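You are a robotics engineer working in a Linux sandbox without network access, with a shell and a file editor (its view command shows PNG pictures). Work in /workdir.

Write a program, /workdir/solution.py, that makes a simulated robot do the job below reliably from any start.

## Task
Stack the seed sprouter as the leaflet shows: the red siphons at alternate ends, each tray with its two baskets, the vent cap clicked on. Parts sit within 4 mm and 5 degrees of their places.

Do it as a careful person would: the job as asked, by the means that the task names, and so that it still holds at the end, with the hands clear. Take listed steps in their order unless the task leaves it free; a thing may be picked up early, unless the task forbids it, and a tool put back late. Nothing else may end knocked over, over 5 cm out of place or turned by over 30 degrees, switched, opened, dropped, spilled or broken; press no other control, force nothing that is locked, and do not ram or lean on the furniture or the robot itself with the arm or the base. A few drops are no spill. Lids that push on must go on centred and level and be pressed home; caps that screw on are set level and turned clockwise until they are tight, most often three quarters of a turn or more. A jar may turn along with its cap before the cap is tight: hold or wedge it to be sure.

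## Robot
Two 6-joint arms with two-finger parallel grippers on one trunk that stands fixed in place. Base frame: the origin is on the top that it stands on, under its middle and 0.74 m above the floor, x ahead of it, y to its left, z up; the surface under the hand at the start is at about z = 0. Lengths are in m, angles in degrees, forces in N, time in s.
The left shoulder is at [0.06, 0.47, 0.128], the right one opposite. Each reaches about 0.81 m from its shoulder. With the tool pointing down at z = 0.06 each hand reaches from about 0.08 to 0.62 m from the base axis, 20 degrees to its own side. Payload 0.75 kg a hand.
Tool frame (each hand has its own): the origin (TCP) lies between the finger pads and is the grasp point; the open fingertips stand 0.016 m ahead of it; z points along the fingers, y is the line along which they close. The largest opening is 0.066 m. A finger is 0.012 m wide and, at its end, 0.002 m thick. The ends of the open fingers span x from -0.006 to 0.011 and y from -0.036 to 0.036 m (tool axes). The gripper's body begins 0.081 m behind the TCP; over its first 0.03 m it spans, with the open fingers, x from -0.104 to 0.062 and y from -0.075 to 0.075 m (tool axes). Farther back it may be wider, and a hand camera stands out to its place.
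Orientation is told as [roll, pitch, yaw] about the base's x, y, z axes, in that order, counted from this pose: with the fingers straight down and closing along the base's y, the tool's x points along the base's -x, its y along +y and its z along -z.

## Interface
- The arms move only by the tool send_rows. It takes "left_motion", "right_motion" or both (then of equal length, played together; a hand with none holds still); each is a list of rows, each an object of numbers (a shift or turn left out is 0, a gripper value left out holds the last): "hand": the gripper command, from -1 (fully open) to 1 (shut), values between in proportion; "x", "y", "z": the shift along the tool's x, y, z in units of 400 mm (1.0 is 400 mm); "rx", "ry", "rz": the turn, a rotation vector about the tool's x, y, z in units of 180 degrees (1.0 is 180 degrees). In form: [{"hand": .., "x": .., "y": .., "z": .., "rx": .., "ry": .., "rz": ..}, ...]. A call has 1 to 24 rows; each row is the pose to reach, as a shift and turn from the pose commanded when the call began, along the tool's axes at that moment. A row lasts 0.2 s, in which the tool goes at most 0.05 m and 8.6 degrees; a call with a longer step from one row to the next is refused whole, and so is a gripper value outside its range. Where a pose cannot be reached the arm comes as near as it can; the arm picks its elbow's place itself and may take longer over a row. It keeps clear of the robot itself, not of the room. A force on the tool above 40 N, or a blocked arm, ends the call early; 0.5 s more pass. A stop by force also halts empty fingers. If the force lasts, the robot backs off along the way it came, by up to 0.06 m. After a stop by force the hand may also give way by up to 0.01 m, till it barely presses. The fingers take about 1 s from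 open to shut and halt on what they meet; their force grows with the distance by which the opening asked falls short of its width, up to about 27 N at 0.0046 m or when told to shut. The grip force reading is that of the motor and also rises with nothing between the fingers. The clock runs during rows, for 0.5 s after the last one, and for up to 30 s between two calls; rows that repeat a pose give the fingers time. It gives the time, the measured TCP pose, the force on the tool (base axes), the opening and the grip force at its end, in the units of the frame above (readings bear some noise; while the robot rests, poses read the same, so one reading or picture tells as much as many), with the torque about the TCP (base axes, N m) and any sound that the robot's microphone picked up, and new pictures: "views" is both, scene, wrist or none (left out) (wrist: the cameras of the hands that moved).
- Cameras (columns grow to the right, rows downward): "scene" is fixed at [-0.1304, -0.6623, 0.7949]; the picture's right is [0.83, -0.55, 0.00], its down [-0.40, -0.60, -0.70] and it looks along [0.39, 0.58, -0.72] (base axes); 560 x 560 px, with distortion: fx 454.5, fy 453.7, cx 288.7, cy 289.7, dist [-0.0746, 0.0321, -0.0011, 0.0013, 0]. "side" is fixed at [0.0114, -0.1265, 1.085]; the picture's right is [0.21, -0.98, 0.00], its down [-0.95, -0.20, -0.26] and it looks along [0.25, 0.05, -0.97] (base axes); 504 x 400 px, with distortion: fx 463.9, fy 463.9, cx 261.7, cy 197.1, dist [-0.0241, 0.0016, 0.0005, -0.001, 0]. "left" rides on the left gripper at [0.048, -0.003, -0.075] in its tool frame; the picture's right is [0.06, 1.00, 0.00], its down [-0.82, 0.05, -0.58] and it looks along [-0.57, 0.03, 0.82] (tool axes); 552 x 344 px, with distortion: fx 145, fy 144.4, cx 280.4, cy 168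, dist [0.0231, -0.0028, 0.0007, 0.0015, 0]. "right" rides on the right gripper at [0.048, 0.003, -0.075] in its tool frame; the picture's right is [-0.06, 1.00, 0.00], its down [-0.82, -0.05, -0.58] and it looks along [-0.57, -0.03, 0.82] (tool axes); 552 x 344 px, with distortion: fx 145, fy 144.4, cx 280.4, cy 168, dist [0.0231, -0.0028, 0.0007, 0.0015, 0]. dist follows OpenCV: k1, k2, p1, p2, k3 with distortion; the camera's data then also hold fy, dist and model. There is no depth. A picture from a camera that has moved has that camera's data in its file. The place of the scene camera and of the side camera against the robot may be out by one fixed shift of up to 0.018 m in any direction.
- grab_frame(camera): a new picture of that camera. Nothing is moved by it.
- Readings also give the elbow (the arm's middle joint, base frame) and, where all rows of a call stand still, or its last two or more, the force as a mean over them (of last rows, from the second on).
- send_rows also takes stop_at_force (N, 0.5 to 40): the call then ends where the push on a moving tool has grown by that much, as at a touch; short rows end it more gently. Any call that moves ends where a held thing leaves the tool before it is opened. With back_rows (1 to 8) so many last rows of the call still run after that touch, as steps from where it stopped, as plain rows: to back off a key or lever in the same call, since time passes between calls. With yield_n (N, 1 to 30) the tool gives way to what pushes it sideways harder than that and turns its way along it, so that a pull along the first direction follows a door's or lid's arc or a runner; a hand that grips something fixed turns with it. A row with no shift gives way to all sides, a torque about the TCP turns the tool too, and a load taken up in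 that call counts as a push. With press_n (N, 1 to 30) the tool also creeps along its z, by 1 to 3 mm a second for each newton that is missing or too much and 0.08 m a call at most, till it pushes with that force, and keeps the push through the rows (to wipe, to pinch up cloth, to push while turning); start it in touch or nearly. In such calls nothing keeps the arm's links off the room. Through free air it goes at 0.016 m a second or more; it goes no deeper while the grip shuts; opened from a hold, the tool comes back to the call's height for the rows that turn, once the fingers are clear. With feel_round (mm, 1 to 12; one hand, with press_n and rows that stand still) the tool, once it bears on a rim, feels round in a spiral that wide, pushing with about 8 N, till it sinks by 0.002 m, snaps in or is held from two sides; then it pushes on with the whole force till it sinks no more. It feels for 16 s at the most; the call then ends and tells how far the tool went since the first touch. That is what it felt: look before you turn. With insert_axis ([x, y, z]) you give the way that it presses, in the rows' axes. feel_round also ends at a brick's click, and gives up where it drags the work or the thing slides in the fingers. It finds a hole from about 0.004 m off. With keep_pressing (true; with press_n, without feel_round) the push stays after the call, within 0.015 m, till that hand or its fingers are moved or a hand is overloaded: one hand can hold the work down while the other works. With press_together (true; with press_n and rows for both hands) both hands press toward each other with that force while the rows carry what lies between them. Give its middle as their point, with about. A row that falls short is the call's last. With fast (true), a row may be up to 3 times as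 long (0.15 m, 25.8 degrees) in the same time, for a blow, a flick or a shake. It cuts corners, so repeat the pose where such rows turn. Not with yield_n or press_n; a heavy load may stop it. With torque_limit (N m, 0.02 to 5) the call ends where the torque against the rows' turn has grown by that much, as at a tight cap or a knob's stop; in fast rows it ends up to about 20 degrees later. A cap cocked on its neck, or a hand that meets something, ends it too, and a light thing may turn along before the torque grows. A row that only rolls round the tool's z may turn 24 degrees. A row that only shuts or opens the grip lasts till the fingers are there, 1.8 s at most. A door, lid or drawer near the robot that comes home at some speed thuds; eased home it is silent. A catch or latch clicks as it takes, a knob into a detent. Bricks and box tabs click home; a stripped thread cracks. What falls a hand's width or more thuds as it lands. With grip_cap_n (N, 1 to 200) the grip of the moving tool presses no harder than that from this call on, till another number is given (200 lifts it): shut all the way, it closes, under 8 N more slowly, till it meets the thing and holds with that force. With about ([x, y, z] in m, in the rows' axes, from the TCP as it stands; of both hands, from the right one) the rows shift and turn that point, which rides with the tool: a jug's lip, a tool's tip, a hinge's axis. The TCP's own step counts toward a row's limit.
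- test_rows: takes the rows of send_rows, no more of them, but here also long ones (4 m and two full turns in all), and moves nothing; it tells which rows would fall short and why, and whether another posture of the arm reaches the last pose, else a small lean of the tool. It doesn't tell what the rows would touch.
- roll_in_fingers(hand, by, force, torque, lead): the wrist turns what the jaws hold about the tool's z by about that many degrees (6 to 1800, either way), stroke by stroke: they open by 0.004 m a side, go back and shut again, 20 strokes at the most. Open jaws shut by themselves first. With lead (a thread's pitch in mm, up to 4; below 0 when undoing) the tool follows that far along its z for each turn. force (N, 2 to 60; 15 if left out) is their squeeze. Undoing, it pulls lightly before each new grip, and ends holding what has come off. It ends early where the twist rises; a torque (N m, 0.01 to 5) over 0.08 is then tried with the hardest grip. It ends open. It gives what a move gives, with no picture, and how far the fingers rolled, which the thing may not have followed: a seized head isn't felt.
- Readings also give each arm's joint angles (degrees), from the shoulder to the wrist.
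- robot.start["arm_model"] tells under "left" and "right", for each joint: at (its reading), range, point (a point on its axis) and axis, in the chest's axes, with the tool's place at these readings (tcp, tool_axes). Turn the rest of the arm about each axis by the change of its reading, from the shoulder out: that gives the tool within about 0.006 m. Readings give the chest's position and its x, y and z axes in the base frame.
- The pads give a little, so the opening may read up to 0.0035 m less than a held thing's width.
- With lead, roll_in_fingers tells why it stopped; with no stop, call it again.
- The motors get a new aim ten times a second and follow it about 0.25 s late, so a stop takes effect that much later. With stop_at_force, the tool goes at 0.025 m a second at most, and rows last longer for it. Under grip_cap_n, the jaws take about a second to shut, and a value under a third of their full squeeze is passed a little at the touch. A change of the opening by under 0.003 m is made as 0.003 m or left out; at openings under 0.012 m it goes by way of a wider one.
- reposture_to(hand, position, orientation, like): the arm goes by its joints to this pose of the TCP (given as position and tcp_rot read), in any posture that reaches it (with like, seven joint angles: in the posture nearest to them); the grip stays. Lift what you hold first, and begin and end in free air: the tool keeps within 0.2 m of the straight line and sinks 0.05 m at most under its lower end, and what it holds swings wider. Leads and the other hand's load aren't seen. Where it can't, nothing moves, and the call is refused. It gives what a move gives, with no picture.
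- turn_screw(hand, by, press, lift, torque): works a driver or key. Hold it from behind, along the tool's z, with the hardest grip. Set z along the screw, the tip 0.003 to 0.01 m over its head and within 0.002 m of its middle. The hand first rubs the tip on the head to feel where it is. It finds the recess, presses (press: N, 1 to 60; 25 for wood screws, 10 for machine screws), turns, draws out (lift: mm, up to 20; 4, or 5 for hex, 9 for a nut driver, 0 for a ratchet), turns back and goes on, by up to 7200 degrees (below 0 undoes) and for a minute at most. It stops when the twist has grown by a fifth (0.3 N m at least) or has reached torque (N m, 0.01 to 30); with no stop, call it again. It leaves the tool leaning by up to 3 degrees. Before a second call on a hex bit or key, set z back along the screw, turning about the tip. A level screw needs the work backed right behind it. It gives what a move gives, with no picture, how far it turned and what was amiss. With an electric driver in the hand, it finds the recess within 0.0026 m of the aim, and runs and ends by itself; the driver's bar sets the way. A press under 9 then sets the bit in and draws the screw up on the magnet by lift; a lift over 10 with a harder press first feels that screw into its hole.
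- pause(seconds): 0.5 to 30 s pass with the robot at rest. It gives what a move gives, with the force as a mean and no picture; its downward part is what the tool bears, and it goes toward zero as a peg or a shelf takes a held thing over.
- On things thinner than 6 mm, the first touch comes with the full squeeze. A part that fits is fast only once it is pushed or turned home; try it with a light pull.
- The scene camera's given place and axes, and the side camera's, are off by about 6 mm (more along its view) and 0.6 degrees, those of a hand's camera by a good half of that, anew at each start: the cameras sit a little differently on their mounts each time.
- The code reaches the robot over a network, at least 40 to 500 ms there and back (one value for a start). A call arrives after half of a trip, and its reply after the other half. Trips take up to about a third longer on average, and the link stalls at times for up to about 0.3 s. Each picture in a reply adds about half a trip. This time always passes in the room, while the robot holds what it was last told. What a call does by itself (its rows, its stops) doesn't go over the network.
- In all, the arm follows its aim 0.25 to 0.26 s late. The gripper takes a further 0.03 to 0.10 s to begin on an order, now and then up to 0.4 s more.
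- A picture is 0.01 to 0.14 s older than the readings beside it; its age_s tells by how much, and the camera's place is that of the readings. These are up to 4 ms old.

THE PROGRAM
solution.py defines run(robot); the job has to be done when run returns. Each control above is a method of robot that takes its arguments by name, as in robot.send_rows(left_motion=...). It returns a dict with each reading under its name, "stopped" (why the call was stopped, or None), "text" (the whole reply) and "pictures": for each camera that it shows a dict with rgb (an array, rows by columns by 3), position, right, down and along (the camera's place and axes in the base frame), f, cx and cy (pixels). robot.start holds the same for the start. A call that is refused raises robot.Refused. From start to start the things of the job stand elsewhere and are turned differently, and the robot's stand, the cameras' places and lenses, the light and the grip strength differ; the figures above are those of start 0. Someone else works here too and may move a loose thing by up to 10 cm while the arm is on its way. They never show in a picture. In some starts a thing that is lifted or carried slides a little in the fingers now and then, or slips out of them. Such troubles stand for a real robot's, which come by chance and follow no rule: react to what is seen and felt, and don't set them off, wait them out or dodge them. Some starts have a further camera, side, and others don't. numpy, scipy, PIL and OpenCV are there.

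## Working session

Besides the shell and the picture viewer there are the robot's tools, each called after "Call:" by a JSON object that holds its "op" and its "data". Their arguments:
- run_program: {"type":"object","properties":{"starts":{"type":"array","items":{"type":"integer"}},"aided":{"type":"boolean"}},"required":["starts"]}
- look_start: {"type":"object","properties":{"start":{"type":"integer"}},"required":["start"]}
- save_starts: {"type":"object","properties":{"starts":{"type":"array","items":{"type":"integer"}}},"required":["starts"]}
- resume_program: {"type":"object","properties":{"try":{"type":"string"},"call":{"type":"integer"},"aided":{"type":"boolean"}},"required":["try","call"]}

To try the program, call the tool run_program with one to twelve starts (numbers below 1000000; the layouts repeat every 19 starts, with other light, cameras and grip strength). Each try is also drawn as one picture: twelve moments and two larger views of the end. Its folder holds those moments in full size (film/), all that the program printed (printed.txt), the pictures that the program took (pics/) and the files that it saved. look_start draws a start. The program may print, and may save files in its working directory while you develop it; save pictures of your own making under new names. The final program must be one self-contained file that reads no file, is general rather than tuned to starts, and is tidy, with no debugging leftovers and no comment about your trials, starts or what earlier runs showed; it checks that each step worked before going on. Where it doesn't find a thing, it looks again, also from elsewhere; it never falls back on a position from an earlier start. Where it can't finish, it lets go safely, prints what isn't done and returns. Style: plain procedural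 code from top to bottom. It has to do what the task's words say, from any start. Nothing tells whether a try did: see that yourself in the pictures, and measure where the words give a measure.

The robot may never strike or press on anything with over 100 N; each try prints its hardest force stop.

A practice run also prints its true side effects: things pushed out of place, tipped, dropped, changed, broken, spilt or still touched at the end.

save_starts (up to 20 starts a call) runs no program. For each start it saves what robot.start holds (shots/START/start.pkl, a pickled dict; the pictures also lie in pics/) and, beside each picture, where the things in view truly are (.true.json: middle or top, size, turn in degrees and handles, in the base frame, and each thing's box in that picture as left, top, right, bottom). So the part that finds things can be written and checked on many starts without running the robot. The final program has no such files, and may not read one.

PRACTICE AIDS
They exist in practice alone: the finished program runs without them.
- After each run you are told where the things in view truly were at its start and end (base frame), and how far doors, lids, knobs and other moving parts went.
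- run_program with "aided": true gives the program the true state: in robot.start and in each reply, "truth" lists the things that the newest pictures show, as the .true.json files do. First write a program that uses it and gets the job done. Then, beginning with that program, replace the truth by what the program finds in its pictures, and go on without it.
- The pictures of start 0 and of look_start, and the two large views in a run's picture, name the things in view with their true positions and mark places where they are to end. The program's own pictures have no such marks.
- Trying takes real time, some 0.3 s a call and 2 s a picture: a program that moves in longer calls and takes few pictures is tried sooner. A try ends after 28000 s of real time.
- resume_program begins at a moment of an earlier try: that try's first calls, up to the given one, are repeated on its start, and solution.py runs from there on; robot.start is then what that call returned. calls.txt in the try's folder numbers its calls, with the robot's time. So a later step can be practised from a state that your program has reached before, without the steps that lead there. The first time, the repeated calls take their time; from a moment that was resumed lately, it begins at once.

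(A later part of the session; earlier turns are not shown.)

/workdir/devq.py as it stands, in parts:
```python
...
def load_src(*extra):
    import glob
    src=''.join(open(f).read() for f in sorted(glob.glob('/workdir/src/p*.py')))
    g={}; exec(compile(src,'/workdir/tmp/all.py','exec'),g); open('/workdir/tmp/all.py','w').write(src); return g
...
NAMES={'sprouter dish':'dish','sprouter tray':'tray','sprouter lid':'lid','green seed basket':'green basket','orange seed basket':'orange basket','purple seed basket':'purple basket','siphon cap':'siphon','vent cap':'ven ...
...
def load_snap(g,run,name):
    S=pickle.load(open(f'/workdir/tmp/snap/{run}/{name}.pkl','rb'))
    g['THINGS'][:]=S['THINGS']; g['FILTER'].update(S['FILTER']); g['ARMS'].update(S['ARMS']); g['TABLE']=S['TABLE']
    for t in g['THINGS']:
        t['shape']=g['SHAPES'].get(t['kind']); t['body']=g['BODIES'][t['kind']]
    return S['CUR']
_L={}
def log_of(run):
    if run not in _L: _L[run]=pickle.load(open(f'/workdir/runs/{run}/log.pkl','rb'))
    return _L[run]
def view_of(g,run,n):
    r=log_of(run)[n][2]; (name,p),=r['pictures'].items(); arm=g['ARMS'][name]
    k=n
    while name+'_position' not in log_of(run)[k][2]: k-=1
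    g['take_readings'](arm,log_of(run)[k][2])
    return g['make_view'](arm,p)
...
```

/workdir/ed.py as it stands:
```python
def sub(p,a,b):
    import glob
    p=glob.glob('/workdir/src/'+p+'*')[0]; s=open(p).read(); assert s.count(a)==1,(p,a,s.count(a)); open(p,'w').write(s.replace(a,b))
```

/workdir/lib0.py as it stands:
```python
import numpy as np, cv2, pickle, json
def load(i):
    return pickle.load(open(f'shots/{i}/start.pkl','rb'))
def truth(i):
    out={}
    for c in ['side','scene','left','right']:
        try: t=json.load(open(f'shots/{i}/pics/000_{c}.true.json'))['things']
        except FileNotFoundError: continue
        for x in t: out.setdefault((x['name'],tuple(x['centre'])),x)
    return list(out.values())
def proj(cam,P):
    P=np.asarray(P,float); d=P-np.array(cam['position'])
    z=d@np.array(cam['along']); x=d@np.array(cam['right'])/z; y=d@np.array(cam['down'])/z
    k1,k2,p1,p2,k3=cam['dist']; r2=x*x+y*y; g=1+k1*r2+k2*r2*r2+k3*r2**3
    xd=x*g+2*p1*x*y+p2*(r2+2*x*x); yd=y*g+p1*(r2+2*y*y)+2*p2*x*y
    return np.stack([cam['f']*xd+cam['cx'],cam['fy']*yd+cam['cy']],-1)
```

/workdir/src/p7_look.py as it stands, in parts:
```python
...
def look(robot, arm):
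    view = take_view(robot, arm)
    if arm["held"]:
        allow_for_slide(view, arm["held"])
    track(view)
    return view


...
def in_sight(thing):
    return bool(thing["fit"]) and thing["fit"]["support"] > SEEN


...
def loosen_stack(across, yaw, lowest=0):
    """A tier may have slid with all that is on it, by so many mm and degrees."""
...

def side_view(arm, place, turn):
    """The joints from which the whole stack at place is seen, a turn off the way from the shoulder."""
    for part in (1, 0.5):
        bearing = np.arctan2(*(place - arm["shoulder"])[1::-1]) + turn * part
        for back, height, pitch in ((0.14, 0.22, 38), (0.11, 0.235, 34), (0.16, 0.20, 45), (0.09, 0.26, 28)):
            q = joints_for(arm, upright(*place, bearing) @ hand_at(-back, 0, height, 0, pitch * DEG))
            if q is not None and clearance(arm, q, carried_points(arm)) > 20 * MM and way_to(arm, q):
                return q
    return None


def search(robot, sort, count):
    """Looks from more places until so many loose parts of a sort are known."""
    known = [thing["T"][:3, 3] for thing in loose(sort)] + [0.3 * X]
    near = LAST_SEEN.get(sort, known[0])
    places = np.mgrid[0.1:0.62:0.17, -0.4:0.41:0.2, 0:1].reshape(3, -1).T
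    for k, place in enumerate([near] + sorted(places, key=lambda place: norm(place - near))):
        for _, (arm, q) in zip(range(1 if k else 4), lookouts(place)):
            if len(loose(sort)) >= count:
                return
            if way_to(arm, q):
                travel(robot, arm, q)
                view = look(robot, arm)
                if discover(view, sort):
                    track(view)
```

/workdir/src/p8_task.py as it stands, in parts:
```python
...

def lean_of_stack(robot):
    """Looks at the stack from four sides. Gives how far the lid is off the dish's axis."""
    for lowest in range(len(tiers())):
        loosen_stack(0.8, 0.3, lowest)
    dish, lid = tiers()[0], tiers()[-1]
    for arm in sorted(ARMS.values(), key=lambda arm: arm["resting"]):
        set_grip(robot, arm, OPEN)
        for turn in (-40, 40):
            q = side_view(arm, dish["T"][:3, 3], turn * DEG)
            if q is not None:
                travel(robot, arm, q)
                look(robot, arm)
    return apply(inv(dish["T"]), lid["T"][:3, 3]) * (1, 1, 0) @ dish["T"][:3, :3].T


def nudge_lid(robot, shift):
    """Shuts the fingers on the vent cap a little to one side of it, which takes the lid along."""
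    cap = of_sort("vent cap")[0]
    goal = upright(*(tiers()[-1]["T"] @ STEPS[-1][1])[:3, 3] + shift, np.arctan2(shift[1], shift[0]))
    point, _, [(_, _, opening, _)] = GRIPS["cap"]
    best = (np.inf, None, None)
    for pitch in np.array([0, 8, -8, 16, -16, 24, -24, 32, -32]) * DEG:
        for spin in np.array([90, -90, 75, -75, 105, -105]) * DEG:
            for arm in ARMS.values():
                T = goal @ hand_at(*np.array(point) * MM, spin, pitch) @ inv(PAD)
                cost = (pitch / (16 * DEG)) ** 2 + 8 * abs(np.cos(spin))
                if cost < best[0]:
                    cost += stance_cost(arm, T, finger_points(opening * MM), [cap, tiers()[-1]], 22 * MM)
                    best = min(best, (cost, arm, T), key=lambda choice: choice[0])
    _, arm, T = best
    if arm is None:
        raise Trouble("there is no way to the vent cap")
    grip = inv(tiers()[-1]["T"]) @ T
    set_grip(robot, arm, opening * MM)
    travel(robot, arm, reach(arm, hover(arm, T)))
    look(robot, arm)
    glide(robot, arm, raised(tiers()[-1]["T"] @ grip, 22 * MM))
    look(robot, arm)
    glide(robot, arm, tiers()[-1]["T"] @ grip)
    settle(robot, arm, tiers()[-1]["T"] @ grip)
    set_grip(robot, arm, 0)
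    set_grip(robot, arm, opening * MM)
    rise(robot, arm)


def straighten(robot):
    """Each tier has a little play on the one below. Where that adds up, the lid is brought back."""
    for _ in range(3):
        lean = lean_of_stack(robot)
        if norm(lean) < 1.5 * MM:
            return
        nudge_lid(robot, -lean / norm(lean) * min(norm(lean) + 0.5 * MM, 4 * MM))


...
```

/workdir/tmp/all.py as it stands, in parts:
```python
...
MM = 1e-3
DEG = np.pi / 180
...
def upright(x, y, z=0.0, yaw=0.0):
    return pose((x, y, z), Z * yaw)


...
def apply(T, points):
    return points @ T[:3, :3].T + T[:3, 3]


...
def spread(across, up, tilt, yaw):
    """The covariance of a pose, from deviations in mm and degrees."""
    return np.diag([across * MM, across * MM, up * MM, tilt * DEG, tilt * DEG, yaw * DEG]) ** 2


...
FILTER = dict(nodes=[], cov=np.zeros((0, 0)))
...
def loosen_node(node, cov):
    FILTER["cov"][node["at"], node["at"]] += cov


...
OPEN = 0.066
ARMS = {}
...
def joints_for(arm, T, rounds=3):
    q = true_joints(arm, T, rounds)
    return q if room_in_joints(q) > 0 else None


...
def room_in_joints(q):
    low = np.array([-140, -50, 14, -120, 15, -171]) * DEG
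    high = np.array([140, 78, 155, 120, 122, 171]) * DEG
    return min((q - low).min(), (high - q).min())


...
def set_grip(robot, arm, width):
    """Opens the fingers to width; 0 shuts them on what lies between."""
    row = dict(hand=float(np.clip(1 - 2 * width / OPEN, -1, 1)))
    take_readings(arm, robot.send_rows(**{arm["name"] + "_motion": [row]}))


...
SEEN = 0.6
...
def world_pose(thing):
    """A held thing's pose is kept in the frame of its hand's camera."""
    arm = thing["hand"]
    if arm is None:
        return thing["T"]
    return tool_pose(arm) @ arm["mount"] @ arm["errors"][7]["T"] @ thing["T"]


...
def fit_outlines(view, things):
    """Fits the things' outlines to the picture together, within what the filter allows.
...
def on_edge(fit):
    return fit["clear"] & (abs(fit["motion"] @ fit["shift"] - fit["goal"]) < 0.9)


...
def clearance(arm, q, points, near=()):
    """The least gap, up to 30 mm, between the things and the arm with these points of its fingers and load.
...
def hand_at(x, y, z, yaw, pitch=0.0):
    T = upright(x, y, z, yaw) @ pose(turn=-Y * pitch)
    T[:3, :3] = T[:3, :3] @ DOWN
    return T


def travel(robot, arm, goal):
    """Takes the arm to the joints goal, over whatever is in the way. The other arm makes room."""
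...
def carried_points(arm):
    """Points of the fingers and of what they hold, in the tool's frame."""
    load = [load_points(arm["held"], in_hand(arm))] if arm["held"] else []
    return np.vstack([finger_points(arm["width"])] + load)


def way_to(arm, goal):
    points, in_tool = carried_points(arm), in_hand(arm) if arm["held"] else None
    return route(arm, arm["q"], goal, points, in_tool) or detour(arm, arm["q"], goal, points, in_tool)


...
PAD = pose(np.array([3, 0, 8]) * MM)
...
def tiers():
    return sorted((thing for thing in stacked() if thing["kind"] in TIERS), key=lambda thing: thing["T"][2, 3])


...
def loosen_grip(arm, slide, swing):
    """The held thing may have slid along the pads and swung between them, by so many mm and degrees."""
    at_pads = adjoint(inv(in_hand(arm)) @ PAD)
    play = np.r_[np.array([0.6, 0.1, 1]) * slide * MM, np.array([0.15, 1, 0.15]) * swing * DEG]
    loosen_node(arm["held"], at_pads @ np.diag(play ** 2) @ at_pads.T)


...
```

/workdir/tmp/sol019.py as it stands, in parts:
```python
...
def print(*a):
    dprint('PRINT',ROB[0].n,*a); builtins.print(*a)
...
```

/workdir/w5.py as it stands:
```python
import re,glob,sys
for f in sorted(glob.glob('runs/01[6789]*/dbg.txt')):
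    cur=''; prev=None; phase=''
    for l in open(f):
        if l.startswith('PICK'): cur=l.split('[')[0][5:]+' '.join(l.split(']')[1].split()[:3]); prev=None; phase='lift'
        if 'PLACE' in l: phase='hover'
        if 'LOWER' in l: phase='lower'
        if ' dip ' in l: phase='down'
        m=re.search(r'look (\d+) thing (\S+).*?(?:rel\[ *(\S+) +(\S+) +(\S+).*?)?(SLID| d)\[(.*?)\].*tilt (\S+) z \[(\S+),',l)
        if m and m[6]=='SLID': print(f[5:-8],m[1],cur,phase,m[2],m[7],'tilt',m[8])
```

```bash
cd /workdir && cp -r src tmp/src019 && python w5.py; cat w1.py; cat v9.py
```

```text
016_start10 197 tray right -90 8 down 0.91/0.22  -0.5  -0.2  -0.7 | -0.2   1.3  -0.1 tilt 2
016_start10 204 tray right -90 8 down 0.90/0.21   0.6   0.0   0.4 | -0.0  -0.4   0.0 tilt 0
016_start10 254 orange basket left 90 0 hover 0.82/0.38   0.4  -0.8   0.0 |  1.3  -0.2  -0.1 tilt 1
016_start10 264 orange basket left 90 0 down 0.87/0.42  -0.1   1.0  -0.6 |  1.2  -0.2   0.1 tilt 0
016_start10 281 siphon left 0 -8 hover 0.93/0.36  -0.8  -0.1   1.0 |  1.8  -1.1   0.1 tilt 1
016_start10 301 tray left -90 0 lift 0.81/0.46   0.1   0.1  -2.1 |  0.3  -1.0  -0.2 tilt 0
016_start10 303 tray left -90 0 hover 0.97/0.24  -0.3  -0.2  -1.0 | -0.5   0.8   0.2 tilt 1
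016_start10 332 purple basket right 0 -24 hover 0.73/0.59  -0.3   0.3  -6.0 |  0.5   2.8  -0.2 tilt 1
016_start10 366 purple basket left 90 0 hover 0.92/0.57   0.1   0.1  -4.4 |  0.4  -0.2  -0.4 tilt 1
016_start10 397 purple basket right 90 -16 hover 0.89/0.43   0.3   0.8  -0.8 | -1.0  -0.2  -0.1 tilt 0
016_start10 408 purple basket right 90 -16 down 0.70/0.43  -0.2  -1.3  -0.6 |  1.1   0.3  -0.2 tilt 1
016_start10 479 lid right 150 16 down 0.91/0.48  -0.3   0.3   0.0 |  0.9   1.6   0.5 tilt 2
016_start10 487 lid right 150 16 down 0.89/0.49  -0.4   0.3  -0.0 |  0.7   1.4   0.6 tilt 2
016_start10 494 lid right 150 16 down 0.93/0.49  -0.3   0.2  -0.1 |  0.8   1.3   0.4 tilt 2
016_start2 63 tray left 90 0 down 0.74/0.15   0.0   0.3   0.1 |  0.1  -0.1  -0.5 tilt 1
016_start2 124 green basket left 90 8 down 0.83/0.42   0.3  -0.1   0.7 |  1.6   0.1  -0.3 tilt 1
016_start2 175 tray right 90 0 lift 0.66/0.57   0.2   0.9  -0.5 |  0.2   0.4   0.5 tilt 0
016_start2 233 orange basket left 90 16 lift 0.93/0.62  -0.5   1.5  -2.8 |  1.9   0.3  -0.2 tilt 1
016_start3 113 green basket left 90 16 lift 0.82/0.64   2.2   0.5  -3.2 |  1.9  -1.1  -0.1 tilt 1
016_start3 233 orange basket left 90 -16 hover 0.84/0.42  -0.2   1.9   2.1 | -4.3   0.2  -0.2 tilt 0
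016_start3 246 orange basket left 90 -16 down 0.87/0.56   0.8  -1.2  -1.9 | -0.8  -0.6   0.3 tilt 0
016_start3 295 tray left 90 16 down 0.81/0.21   0.3   0.2   0.2 | -0.2  -0.6   0.2 tilt 1
016_start3 371 purple basket right 90 -8 down 0.95/0.39   0.0  -3.1  -0.1 | -8.2  -0.2   0.0 tilt 7
016_start4 61 tray left 90 0 down 0.98/0.38  -0.3   0.1  -0.4 |  0.2   0.5  -0.2 tilt 1
016_start4 80 green basket left 90 0 hover 0.86/0.56  -0.2  -1.2   0.5 | -0.8   0.1  -0.1 tilt 1
016_start4 110 green basket left 90 16 lift 0.88/0.62  -0.6   1.7  -2.6 |  3.8   1.1  -1.1 tilt 1
016_start4 184 tray right 90 0 down 0.93/0.31   1.0  -0.1   1.1 | -0.1  -1.9   0.0 tilt 2
016_start4 186 tray right 90 0 down 0.94/0.33  -0.4   0.1  -0.7 |  0.0   0.9   0.1 tilt 0
016_start4 214 orange basket left 0 16 hover 0.88/0.64   1.8  -0.3  -0.4 | -0.1  -2.8   0.4 tilt 1
016_start4 256 orange basket right 90 0 hover 0.81/0.38   0.7  -0.9  -0.0 |  1.8  -0.8   0.1 tilt 2
016_start4 417 purple basket right 90 0 hover 0.83/0.38   0.5   0.6  -0.2 | -0.6  -0.5  -0.0 tilt 0
016_start4 477 lid right 120 -8 lower 0.99/0.62   0.2  -0.9   0.2 |  0.3   0.3  -0.1 tilt 0
016_start6 215 tray right 90 0 down 0.98/0.28  -0.3   0.1  -0.5 |  0.1   0.8   0.0 tilt 1
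016_start6 243 orange basket right 90 0 hover 0.88/0.55   0.5  -1.6   0.6 | -1.1  -0.3   0.3 tilt 2
016_start6 311 orange basket left 90 40 hover 0.80/0.55   1.8  -0.5  -1.0 |  0.7  -2.0   1.3 tilt 1
016_start6 451 purple basket right 90 -8 hover 1.00/0.40   0.1  -0.1  -4.2 |  0.5   0.3  -0.1 tilt 1
016_start6 463 purple basket right 90 -8 down 1.00/0.55  -1.6   0.4  -1.5 |  2.7   1.9   0.2 tilt 1
016_start6 465 purple basket right 90 -8 down 0.84/0.42   1.3   0.8   1.3 | -1.0  -2.2  -0.9 tilt 0
016_start6 497 purple basket right 90 -8 down 0.87/0.54   0.0   1.1  -1.2 |  1.5  -0.2  -0.3 tilt 0
016_start6 550 lid right 90 -16 down 0.69/0.63   0.5  -0.4   0.2 |  0.2  -1.1   0.2 tilt 2
016_start7 62 tray left 90 8 lift 0.74/0.46  -1.2   0.4  -0.6 | -0.1   1.1   0.5 tilt 0
016_start7 124 green basket left 90 16 lift 0.95/0.61  -0.6   2.4  -2.0 |  1.3   1.0  -0.4 tilt 0
016_start7 150 green basket left 90 16 down 0.73/0.63  -0.3   0.2  -6.6 |  0.2   0.3   0.0 tilt 0
016_start7 195 tray right -90 0 lift 0.72/0.32   0.5  -5.4  -5.1 | -7.5  -0.2   0.1 tilt 0
016_start7 200 tray right -90 0 lower 0.98/0.43  -0.3   4.6   5.0 |  7.4   0.2   0.2 tilt 8
016_start7 209 tray right -90 0 down 0.93/0.27  -0.0   0.1   0.3 | -0.0  -0.4   0.1 tilt 0
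016_start7 225 tray right 90 0 lift 0.93/0.36  -0.2   0.4  -0.7 |  0.3   0.3  -0.0 tilt 1
016_start7 234 tray right 90 0 down 0.91/0.23   0.2  -0.1   0.3 | -0.2  -0.7   0.0 tilt 0
016_start7 257 orange basket right 90 -16 hover 0.84/0.55  -0.0  -0.9  -0.8 |  1.0  -0.1  -0.1 tilt 1
016_start7 444 purple basket right 90 -16 hover 0.75/0.42   0.2  -0.2  -5.1 | -0.3   0.0   0.3 tilt 0
016_start8 85 green basket left 90 0 hover 0.90/0.54   0.2   1.3  -0.2 |  0.2  -0.2  -0.2 tilt 0
016_start8 119 green basket left 90 -16 hover 0.80/0.41  -0.1  -1.0  -3.8 |  2.2   0.3   0.5 tilt 0
016_start8 142 green basket left 90 -16 down 0.85/0.55   1.0   0.7  -1.6 |  1.0  -0.9  -0.0 tilt 2
016_start8 213 tray right 90 0 hover 0.79/0.23   0.2  -0.0   0.4 | -0.2  -0.5  -0.1 tilt 0
016_start8 215 tray right 90 0 lower 0.82/0.30   0.1  -0.3  -0.7 | -0.2   0.9   0.0 tilt 1
016_start8 219 tray right 90 0 down 0.90/0.34   0.1   1.0   0.1 |  2.5   0.1  -0.1 tilt 3
016_start8 259 orange basket left 0 32 hover 0.94/0.63   1.1  -1.4   2.0 | -0.5  -0.3   1.0 tilt 0
016_start8 312 orange basket right 0 -8 lift 0.93/0.64  -0.2   0.0  -0.5 |  0.3   4.0  -0.2 tilt 0
016_start8 317 orange basket right 0 -8 lower 0.88/0.52   1.4  -1.0  -1.4 | -1.1  -3.5   0.1 tilt 5
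016_start8 375 tray left 90 8 hover 0.99/0.32  -0.6   0.6  -1.5 |  0.1   1.0  -0.2 tilt 1
016_start8 403 purple basket right 0 -16 lower 0.89/0.63   0.6  -0.6  -2.3 | -0.6  -1.3   0.2 tilt 2
016_start8 435 purple basket right 90 -8 hover 0.83/0.42   0.9   0.7  -2.1 | -2.2  -0.8   0.0 tilt 0
016_start9 265 orange basket left 90 -16 hover 0.83/0.45   0.6   0.1  -1.7 |  5.6  -1.3   0.7 tilt 2
016_start9 564 lid right 120 -16 down 0.95/0.62  -0.1   0.5  -0.0 |  1.5   0.5  -0.5 tilt 2
016_start9 573 lid right 120 -16 down 0.89/0.61  -0.3   0.0   0.1 |  0.1   0.8  -0.2 tilt 0
017_start11 52 tray left 90 0 hover 0.99/0.22  -0.1  -0.5  -6.6 | -1.5   0.5  -0.3 tilt 2
017_start11 109 green basket left 90 -8 down 0.84/0.40   0.6  -1.5   0.1 | -5.6  -0.6   0.1 tilt 4
017_start11 153 siphon right 0 0 down 0.82/0.41   1.4  -0.0  -0.7 |  0.1  -4.4   0.0 tilt 0
017_start11 209 orange basket right 0 8 hover 0.90/0.63  -1.4  -0.5  -5.0 | -0.3   2.1  -1.0 tilt 1
017_start11 244 orange basket left 90 -8 hover 0.87/0.40   0.2   1.7  -1.1 | -2.4  -0.3   0.1 tilt 1
017_start11 332 purple basket right 90 -8 hover 0.91/0.57   0.8   1.4  -4.9 |  0.7  -0.5   0.6 tilt 2
017_start11 372 purple basket right 90 0 down 0.94/0.57   0.1   1.1  -2.0 | -2.0  -0.3  -0.0 tilt 0
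017_start11 417 siphon right 0 0 down 0.89/0.40  -0.4   0.8  -0.5 |  2.9   1.8  -0.1 tilt 0
017_start12 199 orange basket right 90 0 hover 0.70/0.57   0.5  -0.1  -4.8 |  0.4  -0.4   0.1 tilt 1
017_start12 311 purple basket right 0 24 hover 0.94/0.73   0.0   0.2  -5.3 |  0.1   0.8  -0.5 tilt 0
017_start12 416 lid right 120 -16 hover 0.87/0.70   0.5  -0.5  -4.0 |  0.2   0.3  -2.8 tilt 0
017_start13 194 orange basket right 90 -8 lower 0.97/0.55  -0.2   0.2  -1.0 |  2.3   0.4   0.0 tilt 1
017_start13 241 orange basket left 90 -8 lift 0.94/0.56   0.7  -0.3  -0.8 | -3.6  -0.5  -0.2 tilt 0
017_start13 245 orange basket left 90 -8 hover 0.87/0.40  -0.0  -0.7   0.8 |  5.3   0.2   0.2 tilt 3
017_start14 188 tray right 90 0 hover 0.89/0.50  -0.5   0.2  -1.8 |  0.1   0.3   0.2 tilt 1
017_start14 246 orange basket right 90 0 hover 0.85/0.40   0.1  -2.2  -0.5 | -1.5  -0.3   0.0 tilt 1
017_start14 452 siphon right 0 -8 lower 1.00/0.36  -0.8  -0.3  -1.8 |  1.2   0.1  -0.0 tilt 1
017_start15 200 orange basket right 90 0 hover 0.97/0.56   0.5  -1.7   0.2 | -0.5  -0.5   0.0 tilt 1
017_start15 229 orange basket left 90 16 lift 0.92/0.61  -0.3  -0.5  -3.1 | -2.5   0.3   0.1 tilt 1
017_start15 315 purple basket right 90 -24 hover 0.94/0.54  -0.2   0.7  -1.2 | -0.9   0.2  -0.1 tilt 0
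017_start15 343 purple basket right 90 0 hover 0.81/0.38   0.5  -0.1  -5.6 | -2.5  -0.6   0.1 tilt 2
017_start15 390 siphon right 0 0 down 0.80/0.39  -2.0  -0.5   0.3 | -0.8   5.6  -0.0 tilt 0
017_start15 407 lid right 120 -8 hover 1.00/0.63   0.3  -0.7   0.2 |  0.1   0.1  -0.0 tilt 0
017_start16 55 orange basket right 90 -8 hover 0.98/0.57  -1.4   0.0   1.2 | -2.3   1.2   0.4 tilt 1
017_start16 102 green basket left 90 0 hover 0.96/0.54  -0.6   0.1  -1.9 | -2.6   0.4   0.3 tilt 1
017_start16 228 orange basket right 90 0 hover 0.94/0.56  -0.1   1.5  -0.2 | -0.2   0.2   0.0 tilt 0
017_start16 342 purple basket right 0 -24 hover 0.94/0.63  -0.1   1.0  -1.4 |  0.8   1.6   0.0 tilt 1
017_start16 375 purple basket right 90 -16 hover 0.90/0.40   0.6   0.9   0.0 | -3.4  -0.5   0.3 tilt 0
017_start18 83 green basket left 90 0 hover 0.91/0.54   0.6   1.4  -1.2 | -1.1  -0.4   0.1 tilt 1
017_start18 316 tray left -90 -8 down 0.98/0.60  -0.4   0.2  -0.7 |  0.3   1.2   0.3 tilt 2
017_start18 435 lid right 120 -16 hover 0.98/0.69   0.2  -0.8   0.1 |  0.3   0.2  -0.1 tilt 0
017_start19 215 orange basket left 90 0 hover 0.90/0.37   0.5  -1.9  -0.4 | -0.6  -0.7   0.0 tilt 1
017_start19 405 lid right 120 -8 hover 1.00/0.63   0.2  -0.8   0.1 |  0.2   0.1  -0.0 tilt 0
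017_start20 114 green basket left 90 0 hover 0.98/0.56  -0.2   0.0  -1.5 | -2.2   0.2   0.0 tilt 1
017_start20 150 green basket left 90 8 down 0.89/0.58   0.0  -1.1  -1.9 |  2.1  -0.3  -0.1 tilt 0
017_start20 229 orange basket right 90 -16 hover 0.90/0.51   1.3  -2.0  -0.5 |  2.7  -1.1   0.1 tilt 1
017_start20 270 orange basket left 90 16 hover 0.83/0.44   1.0  -4.3  -0.6 |  0.0  -0.9   0.3 tilt 0
017_start20 304 siphon left 0 24 lift 0.93/0.51   1.9   1.0   1.8 | -1.6  -0.7   0.1 tilt 0
017_start20 308 siphon left 0 24 hover 0.81/0.46  -3.4  -1.1  -0.4 | -4.7  12.4   0.6 tilt 2
017_start20 368 purple basket left 90 0 lower 1.00/0.57   0.2   0.2  -1.2 |  1.9  -0.2  -0.1 tilt 0
017_start20 431 siphon left 0 24 hover 1.00/0.49  -2.6  -0.6  -2.0 | -0.9   2.8  -0.2 tilt 1
018_start52 112 green basket left 90 32 hover 0.98/0.57   0.6   0.5  -6.2 |  1.1  -1.1  -0.5 tilt 1
018_start52 145 green basket right 90 0 hover 0.96/0.38  -0.3  -3.9  -2.3 |  4.3   0.7   0.3 tilt 5
018_start52 147 green basket right 90 0 lower 0.96/0.39   0.1   0.1   0.2 |  0.7   0.0  -0.6 tilt 1
018_start52 223 orange basket right 0 0 lift 0.90/0.66  -1.2  -0.3  -0.7 | -0.2   3.9  -0.4 tilt 0
018_start52 266 orange basket right 90 8 down 0.87/0.52  -0.5  -1.6  -0.3 |  1.9   0.2  -0.6 tilt 1
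018_start52 292 siphon left 0 0 down 1.00/0.37  -1.3  -1.0  -1.3 | -2.3   2.8   0.0 tilt 0
018_start52 394 purple basket right 90 0 down 0.83/0.57  -0.1   1.6  -3.5 | -1.2   0.3  -0.2 tilt 0
018_start52 471 lid right 120 0 hover 1.00/0.66   0.3  -0.9   0.0 |  0.0   0.0  -0.1 tilt 0
018_start53 130 green basket left 90 -8 down 0.82/0.43  -0.3   0.5  -4.1 |  1.3   0.3  -0.5 tilt 1
018_start53 243 orange basket right 90 0 hover 0.94/0.54   0.7  -1.6   0.4 | -1.2  -0.6   0.7 tilt 1
018_start53 308 orange basket left 90 16 hover 1.00/0.45   0.9  -0.0  -6.9 | -2.4   0.4   0.5 tilt 1
018_start53 319 orange basket left 90 16 down 0.91/0.46  -0.9   1.6  -1.1 |  2.6   0.3  -0.5 tilt 3
018_start54 195 orange basket right 0 0 hover 0.95/0.64   0.6   0.1  -6.5 |  0.0   1.3   0.1 tilt 1
018_start56 112 green basket left 90 16 hover 0.98/0.46  -1.3  -2.0  -4.8 | -1.8   0.9  -0.1 tilt 1
018_start56 224 orange basket left 90 24 hover 0.98/0.44  -0.8  -0.1   1.0 |  1.1  -0.2   0.3 tilt 1
018_start56 321 tray left -90 -16 down 0.91/0.59  -0.7   0.3  -0.7 |  0.4   1.4   0.3 tilt 2
019_start57 241 orange basket left 90 0 hover 0.91/0.37   0.2  -1.8  -0.3 | -1.3  -0.5   0.1 tilt 1
019_start57 314 tray left -90 0 down 0.95/0.37   0.7   0.0   0.8 |  0.2  -1.6  -0.1 tilt 2
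019_start57 460 lid right 120 -8 hover 0.99/0.66   0.4  -0.9  -0.1 |  0.4   0.3  -0.1 tilt 0
019_start58 203 orange basket right 90 -16 hover 0.92/0.54   0.3  -0.9  -1.3 |  1.9  -0.1   0.0 tilt 0
019_start58 287 orange basket right 90 0 hover 0.94/0.56  -0.7   1.5  -0.7 | -0.7   0.6   0.1 tilt 1
019_start59 452 lid right 120 -16 hover 0.79/0.69   0.4  -0.7  -0.2 |  0.3   0.4  -0.3 tilt 0
019_start60 53 tray left -90 0 lift 0.89/0.62  -0.2   0.1  -5.3 |  0.7   0.4  -0.3 tilt 1
019_start60 58 tray left -90 0 lower 0.73/0.27  -0.3   0.0  -6.2 |  1.1  -0.6  -0.5 tilt 1
019_start60 126 green basket left 90 -16 hover 0.81/0.42   0.1   1.0  -1.0 | -0.3  -0.2  -0.0 tilt 0
019_start60 184 tray right -90 0 hover 0.90/0.26   0.0   0.2  -6.9 | -0.4   0.2  -0.3 tilt 1
019_start60 208 orange basket right 90 0 hover 0.96/0.57  -0.1   1.3  -0.5 | -1.0  -0.0  -0.0 tilt 1
019_start60 243 orange basket left 90 -16 hover 0.79/0.43   1.2   1.7  -2.7 |  1.1  -1.4   0.5 tilt 1
019_start60 333 purple basket right 0 16 lower 0.90/0.68   0.8   0.1  -0.4 |  0.1  -1.9  -0.3 tilt 0
019_start61 103 green basket left 90 16 lift 0.84/0.59  -2.4   0.7  -2.0 |  3.3   1.7  -0.2 tilt 1
019_start61 108 green basket left 90 16 lower 0.83/0.39   0.4   0.4   2.5 | -2.1   0.3  -0.1 tilt 4
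019_start61 199 tray right 90 0 down 0.96/0.33   0.9  -0.2   1.3 | -0.3  -1.8  -0.1 tilt 2
019_start61 208 tray right 90 0 down 0.95/0.33   0.6  -0.2   0.9 | -0.5  -1.5   0.1 tilt 2
019_start61 244 orange basket right 90 0 hover 0.91/0.52   0.2  -2.1  -0.2 | -0.8  -0.2  -0.0 tilt 1
019_start61 275 orange basket left 0 -8 hover 0.72/0.61  -1.3  -0.8  -0.8 | -0.8   3.1  -0.2 tilt 3
019_start61 373 purple basket right 90 -24 hover 0.93/0.51  -0.4  -0.6  -0.9 |  1.3   0.2  -0.3 tilt 0
019_start62 183 tray right 90 0 lower 1.00/0.28  -0.2   0.2 -10.5 |  0.2  -0.1   0.3 tilt 1
019_start62 214 orange basket right 90 -8 hover 0.91/0.53   1.0  -1.3   0.4 |  2.6  -0.9   0.2 tilt 2
019_start62 221 orange basket right 90 -8 down 0.90/0.54  -0.0   1.7  -0.5 |  4.2   0.1  -0.0 tilt 4
019_start62 262 orange basket left 0 40 hover 0.81/0.75   0.5   0.1  -4.3 |  0.6   2.0  -1.4 tilt 1
019_start62 343 purple basket right 90 24 lift 0.99/0.60   0.1  -3.2  -1.0 | -0.3  -0.6   0.2 tilt 0
019_start62 346 purple basket right 90 24 hover 1.00/0.65  -0.4   0.6  -6.0 |  1.5   0.4   0.9 tilt 3
019_start62 380 purple basket right 90 -8 lower 0.92/0.40   0.3   0.7   0.3 | -1.5  -0.3   0.1 tilt 0
019_start62 447 lid right 120 -8 hover 1.00/0.62   0.4  -0.9   0.1 |  0.1   0.2  -0.1 tilt 0
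019_start63 304 orange basket right 90 0 lower 0.74/0.56   0.2  -0.8   1.1 | -1.4  -0.3  -0.4 tilt 1
019_start63 331 orange basket left 90 40 hover 0.91/0.59   1.6  -1.5  -4.0 | -0.1  -1.4   1.7 tilt 0
019_start63 353 orange basket left 90 40 down 0.80/0.53   0.0   1.9   0.9 |  1.2  -0.7   0.7 tilt 1
# support statistics over the snapshots: base / thing at each look; and with a false shift
from devq import *
import glob,devq,collections
g=load_src(); MM=1e-3
S=collections.defaultdict(list)
runs=sys.argv[1:]
for run in runs:
    devq._L.clear()
    for f in sorted(glob.glob(f'tmp/snap/{run}/look_*.pkl')):
        n=int(f[-7:-4]); C=load_snap(g,run,'look_%03d'%n)
        if 'thing' not in C: continue
        th=C['thing']; base=C['place']['base'] if 'place' in C else None
        if not any(th is t for t in g['THINGS']): continue
        v=view_of(g,run,n)
        if v['arm']['held']: g['allow_for_slide'](v,v['arm']['held'])
        g['track'](v)
        if th['fit']: S[(th['kind'],'held' if th['hand'] else 'placed' if th['placed'] else 'loose')].append(th['fit']['support'])
        if base and base.get('fit'): S[('base of '+th['kind'],base['kind'])].append(base['fit']['support'])
        if n%3: continue
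        for which in ([th] if not th['hand'] and not base else [])+([base] if base and base.get('fit') else []):
          for d in ((.015,0),(0,.015),(.04,0)):
            C=load_snap(g,run,'look_%03d'%n); t=C['thing'] if which is th else C['place']['base']
            v=view_of(g,run,n)
            for u in (g['stacked']() if which is base else [t]): u['T']=g['pose'](t['T'][:3,:3]@np.r_[d,0])@u['T']
            g['track'](v)
            if t['fit']: S[('FALSE '+('base' if which is base else 'loose'),t['kind'])].append(t['fit']['support'])
for k in sorted(S):
    a=np.array(S[k]); print('%-32s n %3d  min %.2f p5 %.2f med %.2f p95 %.2f max %.2f  <.6 %d <.4 %d'%(' '.join(k),len(a),a.min(),*np.percentile(a,[5,50,95]),a.max(),(a<.6).sum(),(a<.4).sum()))
# outline points of the stack and the thing, green where they lie on an edge:  RUN:n,n RUN:n ...
from devq import *
g=load_src(); globals().update({k:g[k] for k in ('MM','DEG','inv','norm')})
ims=[]
for a in sys.argv[1:]:
  run,ns=a.split(':')
  for n in map(int,ns.split(',')):
    C=load_snap(g,run,'look_%03d'%n); v=view_of(g,run,n)
    if v['arm']['held']: g['allow_for_slide'](v,v['arm']['held'])
    g['track'](v)
    sc=3; im=cv2.resize(v['lens']['rgb'][...,::-1],None,fx=sc,fy=sc,interpolation=cv2.INTER_CUBIC)
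    for th in g['stacked']()+([C['thing']] if 'thing' in C else []):
        f=th.get('fit')
        if not f: continue
        T=f['T']@g['pose'](f['shift'][:3],f['shift'][3:6]); uv,ac,_,_=g['visible_outline'](v,th,T,f['others'])
        off,st=g['nearest_edges'](v,th['channel'],uv,ac,np.ones(len(uv)))
        print(n,th['sort'],'%.3f'%th['T'][2,3],'sup %.2f share %.2f'%(f['support'],f['share']),f6(f['shift']),'edge %.2f'%f['shift'][6])
        for u,o,s in zip(uv,off,st): cv2.circle(im,tuple(np.round((u+0.5)*sc-0.5).astype(int).tolist()),1,(0,255,0) if s>2 and abs(o-f['shift'][6])<0.9 else (0,0,255) if s>2 else (255,0,255),-1)
    im=im[60:700,450:1250].copy(); cv2.putText(im,run[9:]+':'+str(n),(4,14),0,0.5,(0,255,0)); ims.append(im)
tile(ims,2)
```

```bash
cd /workdir && cat devq.py && ls tmp/snap | head -50 && ls tmp/snap/019_start58 | head -20 && python - <<'E'
import pickle
L=pickle.load(open('/workdir/runs/019_start58/log.pkl','rb'))
for x in L[285:290]: print(x[0], x[2].get('truth',[])[:2])
E
```

```text
import pickle, cv2, numpy as np, importlib, sys
def load_src(*extra):
    import glob
    src=''.join(open(f).read() for f in sorted(glob.glob('/workdir/src/p*.py')))
    g={}; exec(compile(src,'/workdir/tmp/all.py','exec'),g); open('/workdir/tmp/all.py','w').write(src); return g
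def tile(ims,cols,out='tmp/a.png'):
    H=max(i.shape[0] for i in ims);W=max(i.shape[1] for i in ims)
    ims=[cv2.copyMakeBorder(i,0,H-i.shape[0],0,W-i.shape[1],0) for i in ims]
    while len(ims)%cols: ims.append(ims[0]*0)
    cv2.imwrite(out,np.vstack([np.hstack(ims[i:i+cols]) for i in range(0,len(ims),cols)]))
np.set_printoptions(precision=2,suppress=True,linewidth=220)
import lib0
NAMES={'sprouter dish':'dish','sprouter tray':'tray','sprouter lid':'lid','green seed basket':'green basket','orange seed basket':'orange basket','purple seed basket':'purple basket','siphon cap':'siphon','vent cap':'vent cap','sprouter leaflet':'leaflet'}
def truth_of(s):
    out={}
    for k in (s%19,s%19+19):
        for t in lib0.truth(k):
            if not any(o['name']==t['name'] and np.hypot(*np.subtract(o['centre'],t['centre'])[:2])<0.01 for o in out.values()): out[(t['name'],tuple(t['centre']))]=t
    return [(NAMES[t['name']],t['centre'][0],t['centre'][1],np.radians(t['yaw'])) for t in out.values()]
def overlay(g,view,things=None,sc=2,crop=(0,0,552,260),labels=None):
    im=cv2.resize(view['lens']['rgb'][...,::-1],None,fx=sc,fy=sc,interpolation=cv2.INTER_CUBIC)
    cs,_=cv2.findContours((view['free']>0.5).astype(np.uint8),cv2.RETR_LIST,cv2.CHAIN_APPROX_NONE)
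    cv2.drawContours(im,[c*sc for c in cs],-1,(255,120,0),1)
    for i,t in enumerate(things if things is not None else g['THINGS']):
        T=g['predict'](view,t)[0]
        uv=g['visible_outline'](view,t,T,g['neighbours'](view,t))[0] if T[2,3]>0.02 else []
        for u in uv:
            x,y=np.round((u+0.5)*sc-0.5).astype(int); im[y,x]=(0,255,255) if t['channel']!='pale' else (0,0,255)
        if labels and len(uv) and labels.get(id(t)): cv2.putText(im,labels[id(t)],tuple((uv.mean(0)*sc).astype(int).tolist()),0,0.4,(255,0,255))
    return im[crop[1]*sc:crop[3]*sc,crop[0]*sc:crop[2]*sc]
def load_snap(g,run,name):
    S=pickle.load(open(f'/workdir/tmp/snap/{run}/{name}.pkl','rb'))
    g['THINGS'][:]=S['THINGS']; g['FILTER'].update(S['FILTER']); g['ARMS'].update(S['ARMS']); g['TABLE']=S['TABLE']
    for t in g['THINGS']:
        t['shape']=g['SHAPES'].get(t['kind']); t['body']=g['BODIES'][t['kind']]
    return S['CUR']
_L={}
def log_of(run):
    if run not in _L: _L[run]=pickle.load(open(f'/workdir/runs/{run}/log.pkl','rb'))
    return _L[run]
def view_of(g,run,n):
    r=log_of(run)[n][2]; (name,p),=r['pictures'].items(); arm=g['ARMS'][name]
    k=n
    while name+'_position' not in log_of(run)[k][2]: k-=1
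    g['take_readings'](arm,log_of(run)[k][2])
    return g['make_view'](arm,p)
def f6(t): return '[%5.1f %5.1f %5.1f |%5.1f %5.1f %5.1f]'%tuple(np.r_[t[:3]*1e3,np.degrees(t[3:6])])
015_start0
015_start1
015_start17
015_start5
016_start10
016_start2
016_start3
016_start4
016_start6
016_start7
016_start8
016_start9
017_start11
017_start12
017_start13
017_start14
017_start15
017_start16
017_start18
017_start19
017_start20
017_start24
018_start52
018_start53
018_start54
018_start56
019_start57
019_start58
019_start59
019_start60
019_start61
019_start62
019_start63
dbg.txt
log.pkl
look_043.pkl
look_045.pkl
look_049.pkl
look_051.pkl
look_053.pkl
look_055.pkl
look_059.pkl
look_062.pkl
look_065.pkl
look_067.pkl
look_070.pkl
look_072.pkl
look_075.pkl
look_077.pkl
look_087.pkl
look_090.pkl
look_094.pkl
look_096.pkl
grab_frame [{'name': 'sprouter dish', 'centre': [0.287, 0.059, 0.026], 'size': [0.2, 0.116, 0.052], 'yaw': -86.0, 'tilt': 0, 'foot_top_z': [0.0, 0.052]}, {'name': 'sprouter tray', 'centre': [0.287, 0.059, 0.07], 'size': [0.176, 0.092, 0.046], 'yaw': -86.0, 'tilt': 0, 'foot_top_z': [0.047, 0.093]}]
send_rows [{'name': 'sprouter dish', 'centre': [0.287, 0.059, 0.026], 'size': [0.2, 0.116, 0.052], 'yaw': -86.0, 'tilt': 0, 'foot_top_z': [0.0, 0.052]}, {'name': 'sprouter tray', 'centre': [0.287, 0.059, 0.07], 'size': [0.176, 0.092, 0.046], 'yaw': -86.0, 'tilt': 0, 'foot_top_z': [0.047, 0.093]}]
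grab_frame [{'name': 'sprouter dish', 'centre': [0.287, 0.059, 0.026], 'size': [0.2, 0.116, 0.052], 'yaw': -86.0, 'tilt': 0, 'foot_top_z': [0.0, 0.052]}, {'name': 'sprouter tray', 'centre': [0.287, 0.059, 0.07], 'size': [0.176, 0.092, 0.046], 'yaw': -86.0, 'tilt': 0, 'foot_top_z': [0.047, 0.093]}]
send_rows [{'name': 'sprouter dish', 'centre': [0.287, 0.059, 0.026], 'size': [0.2, 0.116, 0.052], 'yaw': -86.0, 'tilt': 0, 'foot_top_z': [0.0, 0.052]}, {'name': 'sprouter tray', 'centre': [0.287, 0.059, 0.07], 'size': [0.176, 0.092, 0.046], 'yaw': -86.0, 'tilt': 0, 'foot_top_z': [0.047, 0.093]}]
grab_frame [{'name': 'sprouter dish', 'centre': [0.287, 0.059, 0.026], 'size': [0.2, 0.116, 0.052], 'yaw': -86.0, 'tilt': 0, 'foot_top_z': [0.0, 0.052]}, {'name': 'sprouter tray', 'centre': [0.287, 0.059, 0.07], 'size': [0.176, 0.092, 0.046], 'yaw': -86.0, 'tilt': 0, 'foot_top_z': [0.047, 0.093]}]
```

```bash
cd /workdir && cat > w6.py <<'E'
# in-hand tracking under several slide policies, against truth (free-air looks only)
from devq import *
import glob,devq,collections,re
g=load_src(); globals().update({k:g[k] for k in 'MM DEG inv norm spread FILTER loosen_node fit_outlines loosen_grip on_edge SEEN adjoint in_hand PAD world_pose apply pose twist'.split()})
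INFO={}
def old(view,held):
    loosen_node(held, spread(0.1, 0.1, 0.1, 0.1))
    steady = FILTER["cov"].copy()
    for firm in fit_outlines(view, [held])[0]:
        loosen_grip(view["arm"], 3, 5)
        slid = fit_outlines(view, [held])[0][0]
        INFO.update(fs=firm['support'],fo=on_edge(firm).mean(),ss=slid['support'],so=on_edge(slid).mean(),sh=slid['shift'][:6],acc=True)
        if slid["support"] < SEEN or on_edge(slid).mean() < on_edge(firm).mean() + 0.07:
            FILTER["cov"] = steady; INFO['acc']=False
def never(view,held):
    loosen_node(held, spread(0.1, 0.1, 0.1, 0.1))
def sunk(least,gain2,side=0.4,sw=1.0):
  def f(view,held):
    loosen_node(held, spread(0.1, 0.1, 0.1, 0.1))
    steady = FILTER["cov"].copy()
    for firm in fit_outlines(view, [held])[0]:
        loosen_node(held, np.diag([0,0,(5*MM)**2,0,0,0])); loosen_grip(view["arm"], side, sw)
        slid = fit_outlines(view, [held])[0][0]
        INFO.update(acc='sunk',sh=slid['shift'][:6])
        if slid['support']>SEEN and slid['shift'][2]<-least*MM and on_edge(slid).mean()>on_edge(firm).mean()+0.03: return
        FILTER['cov']=steady.copy()
        loosen_grip(view["arm"], 3, 5)
        slid = fit_outlines(view, [held])[0][0]
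        INFO.update(acc='any',sh=slid['shift'][:6])
        if slid["support"] < SEEN or on_edge(slid).mean() < on_edge(firm).mean() + gain2:
            FILTER["cov"] = steady; INFO['acc']=False
  return f
POL=dict(old=old,s15=sunk(2,0.15),s25=sunk(2,0.25),s99=sunk(2,0.99))
MID={'tray':23,'basket':15,'siphon':14.5,'lid':13.5,'cap':10,'dish':26}
def trt(L,n,th):
    T=world_pose(th); c=[t for t in L[n][2].get('truth',[]) if NAMES.get(t['name'])==th['sort']]
    return min(c,key=lambda t:norm(np.array(t['centre'])-apply(T,np.array([0,0,MID[th['kind']]*MM])))) if c else None
out=[]
for run in sys.argv[2:]:
    devq._L.clear(); L=log_of(run)
    eps=[]; free=False
    for l in open(f'runs/{run}/dbg.txt'):
        if l.startswith('PICK'): eps.append([]); free=True
        if ' dip ' in l: free=False
        m=re.match(r'\s+look (\d+) thing .*(SLID| d)\[',l)
        if m and free: eps[-1].append(int(m[1]))
    for ep in eps:
        if len(ep)<3: continue
        for name,pol in POL.items():
            state=None; rec=[]
            for n in ep:
                C=load_snap(g,run,'look_%03d'%n); v=view_of(g,run,n); h=v['arm']['held']
                if state: h['T']=state[0]; FILTER['cov'][h['at'],h['at']]=state[1]
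                INFO.clear(); pol(v,h); g['track'](v)
                state=(h['T'].copy(),FILTER['cov'][h['at'],h['at']].copy())
                r=dict(INFO,n=n,sup=h['fit'] and h['fit']['support'])
                base=C['place']['base'] if 'place' in C else None
                if base and base['kind']!='table':
                    a,b=trt(L,n,h),trt(L,n,base)
                    if a and b:
                        est=apply(world_pose(h),np.array([0,0,MID[h['kind']]*MM]))-apply(base['T'],np.array([0,0,MID[base['kind']]*MM]))
                        r['err']=base['T'][:3,:3].T@(est-(np.array(a['centre'])-b['centre'])); r['tilt']=(g['tilt_of'](world_pose(h))/DEG,a['tilt'])
                rec.append(r)
            out.append(dict(run=run,kind=h['kind'],pol=name,rec=rec))
pickle.dump(out,open(sys.argv[1],'wb'))
E
export OMP_NUM_THREADS=1
R=($(ls tmp/snap | grep -v ^015)); 
(time python w6.py tmp/w6a.pkl ${R[@]:0:15}) > tmp/w6a.log 2>&1 &
(time python w6.py tmp/w6b.pkl ${R[@]:15}) > tmp/w6b.log 2>&1 &
wait; cat tmp/w6?.log
```

```text
Still running in the background as job /tmp/bash_jobs.1000/3e1703755c7c (pid 8255).
```

```bash
cd /workdir && cat tmp/w6?.log; ps aux | grep w6 | head; ls -la tmp/w6*
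```

```text
agent     8615  0.0  0.0   4320  2588 ?        S    03:46   0:00 grep w6
-rw-r--r-- 1 agent agent 0 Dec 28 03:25 tmp/w6a.log
-rw-r--r-- 1 agent agent 0 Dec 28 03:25 tmp/w6b.log
```

```bash
cd /workdir && python - <<'E'
from ed import sub
import re
s=open('src/p7_look.py').read()
a=s.index('def side_view'); b=s.index('def search')
s=s[:a]+'''def front_view(arm, place):
    """The joints from which the camera looks steeply down on the lid and the near side of the stack."""
    for back, height, pitch in ((0.11, 0.32, 20), (0.11, 0.30, 24), (0.11, 0.29, 26), (0.14, 0.30, 26)):
        camera = (hand_at(0, 0, 0, 0, pitch * DEG) @ arm["mount"])[:3, 3]
        for aside in np.array([0, 0.02, 0.04]) * arm["side"]:
            hand = hand_at(-back - camera[0], aside, height - camera[2], 0, pitch * DEG)
            q = joints_for(arm, upright(*place, -arm["side"] * 10 * DEG) @ hand)
            if (q is not None and room_in_joints(q) > 8 * DEG
                    and clearance(arm, q, carried_points(arm)) > 15 * MM and way_to(arm, q)):
                return q
    return None


'''+s[b:]
open('src/p7_look.py','w').write(s)
s=open('src/p8_task.py').read()
a=s.index('def lean_of_stack'); b=s.index('def nudge_lid')
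s=s[:a]+'''def lean_of_stack(robot):
    """Looks at the stack with both hands. Gives how far the lid is seen to be off the dish's axis."""
    for lowest in range(len(tiers())):
        loosen_stack(1.2, 0.4, lowest)
    dish, lid = tiers()[0], tiers()[-1]
    seen = False
    for arm in sorted(ARMS.values(), key=lambda arm: arm["resting"]):
        set_grip(robot, arm, OPEN)
        q = front_view(arm, dish["T"][:3, 3])
        if q is not None:
            travel(robot, arm, q)
            look(robot, arm)
            seen |= in_sight(dish) and in_sight(lid)
    return (lid["T"][:3, 3] - dish["T"][:3, 3] - dish["T"][:3, 2] * (lid["T"] - dish["T"])[2, 3]) * (seen, seen, 0)


'''+s[b:]
open('src/p8_task.py','w').write(s)
sub('p8','''    return (lid["T"][:3, 3] - dish["T"][:3, 3] - dish["T"][:3, 2] * (lid["T"] - dish["T"])[2, 3]) * (seen, seen, 0)''',
'''    offset = apply(inv(dish["T"]), lid["T"][:3, 3]) * (1, 1, 0)
    return dish["T"][:3, :3] @ offset if seen else np.zeros(3)''')
sub('p8','if norm(lean) < 1.5 * MM:\n            return','if norm(lean) < 1.3 * MM:\n            return')
E
sleep 400; cat tmp/w6?.log
```

```text
real	21m34.120s
user	18m1.231s
sys	0m3.151s

real	21m6.614s
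user	17m36.105s
sys	0m3.111s
```

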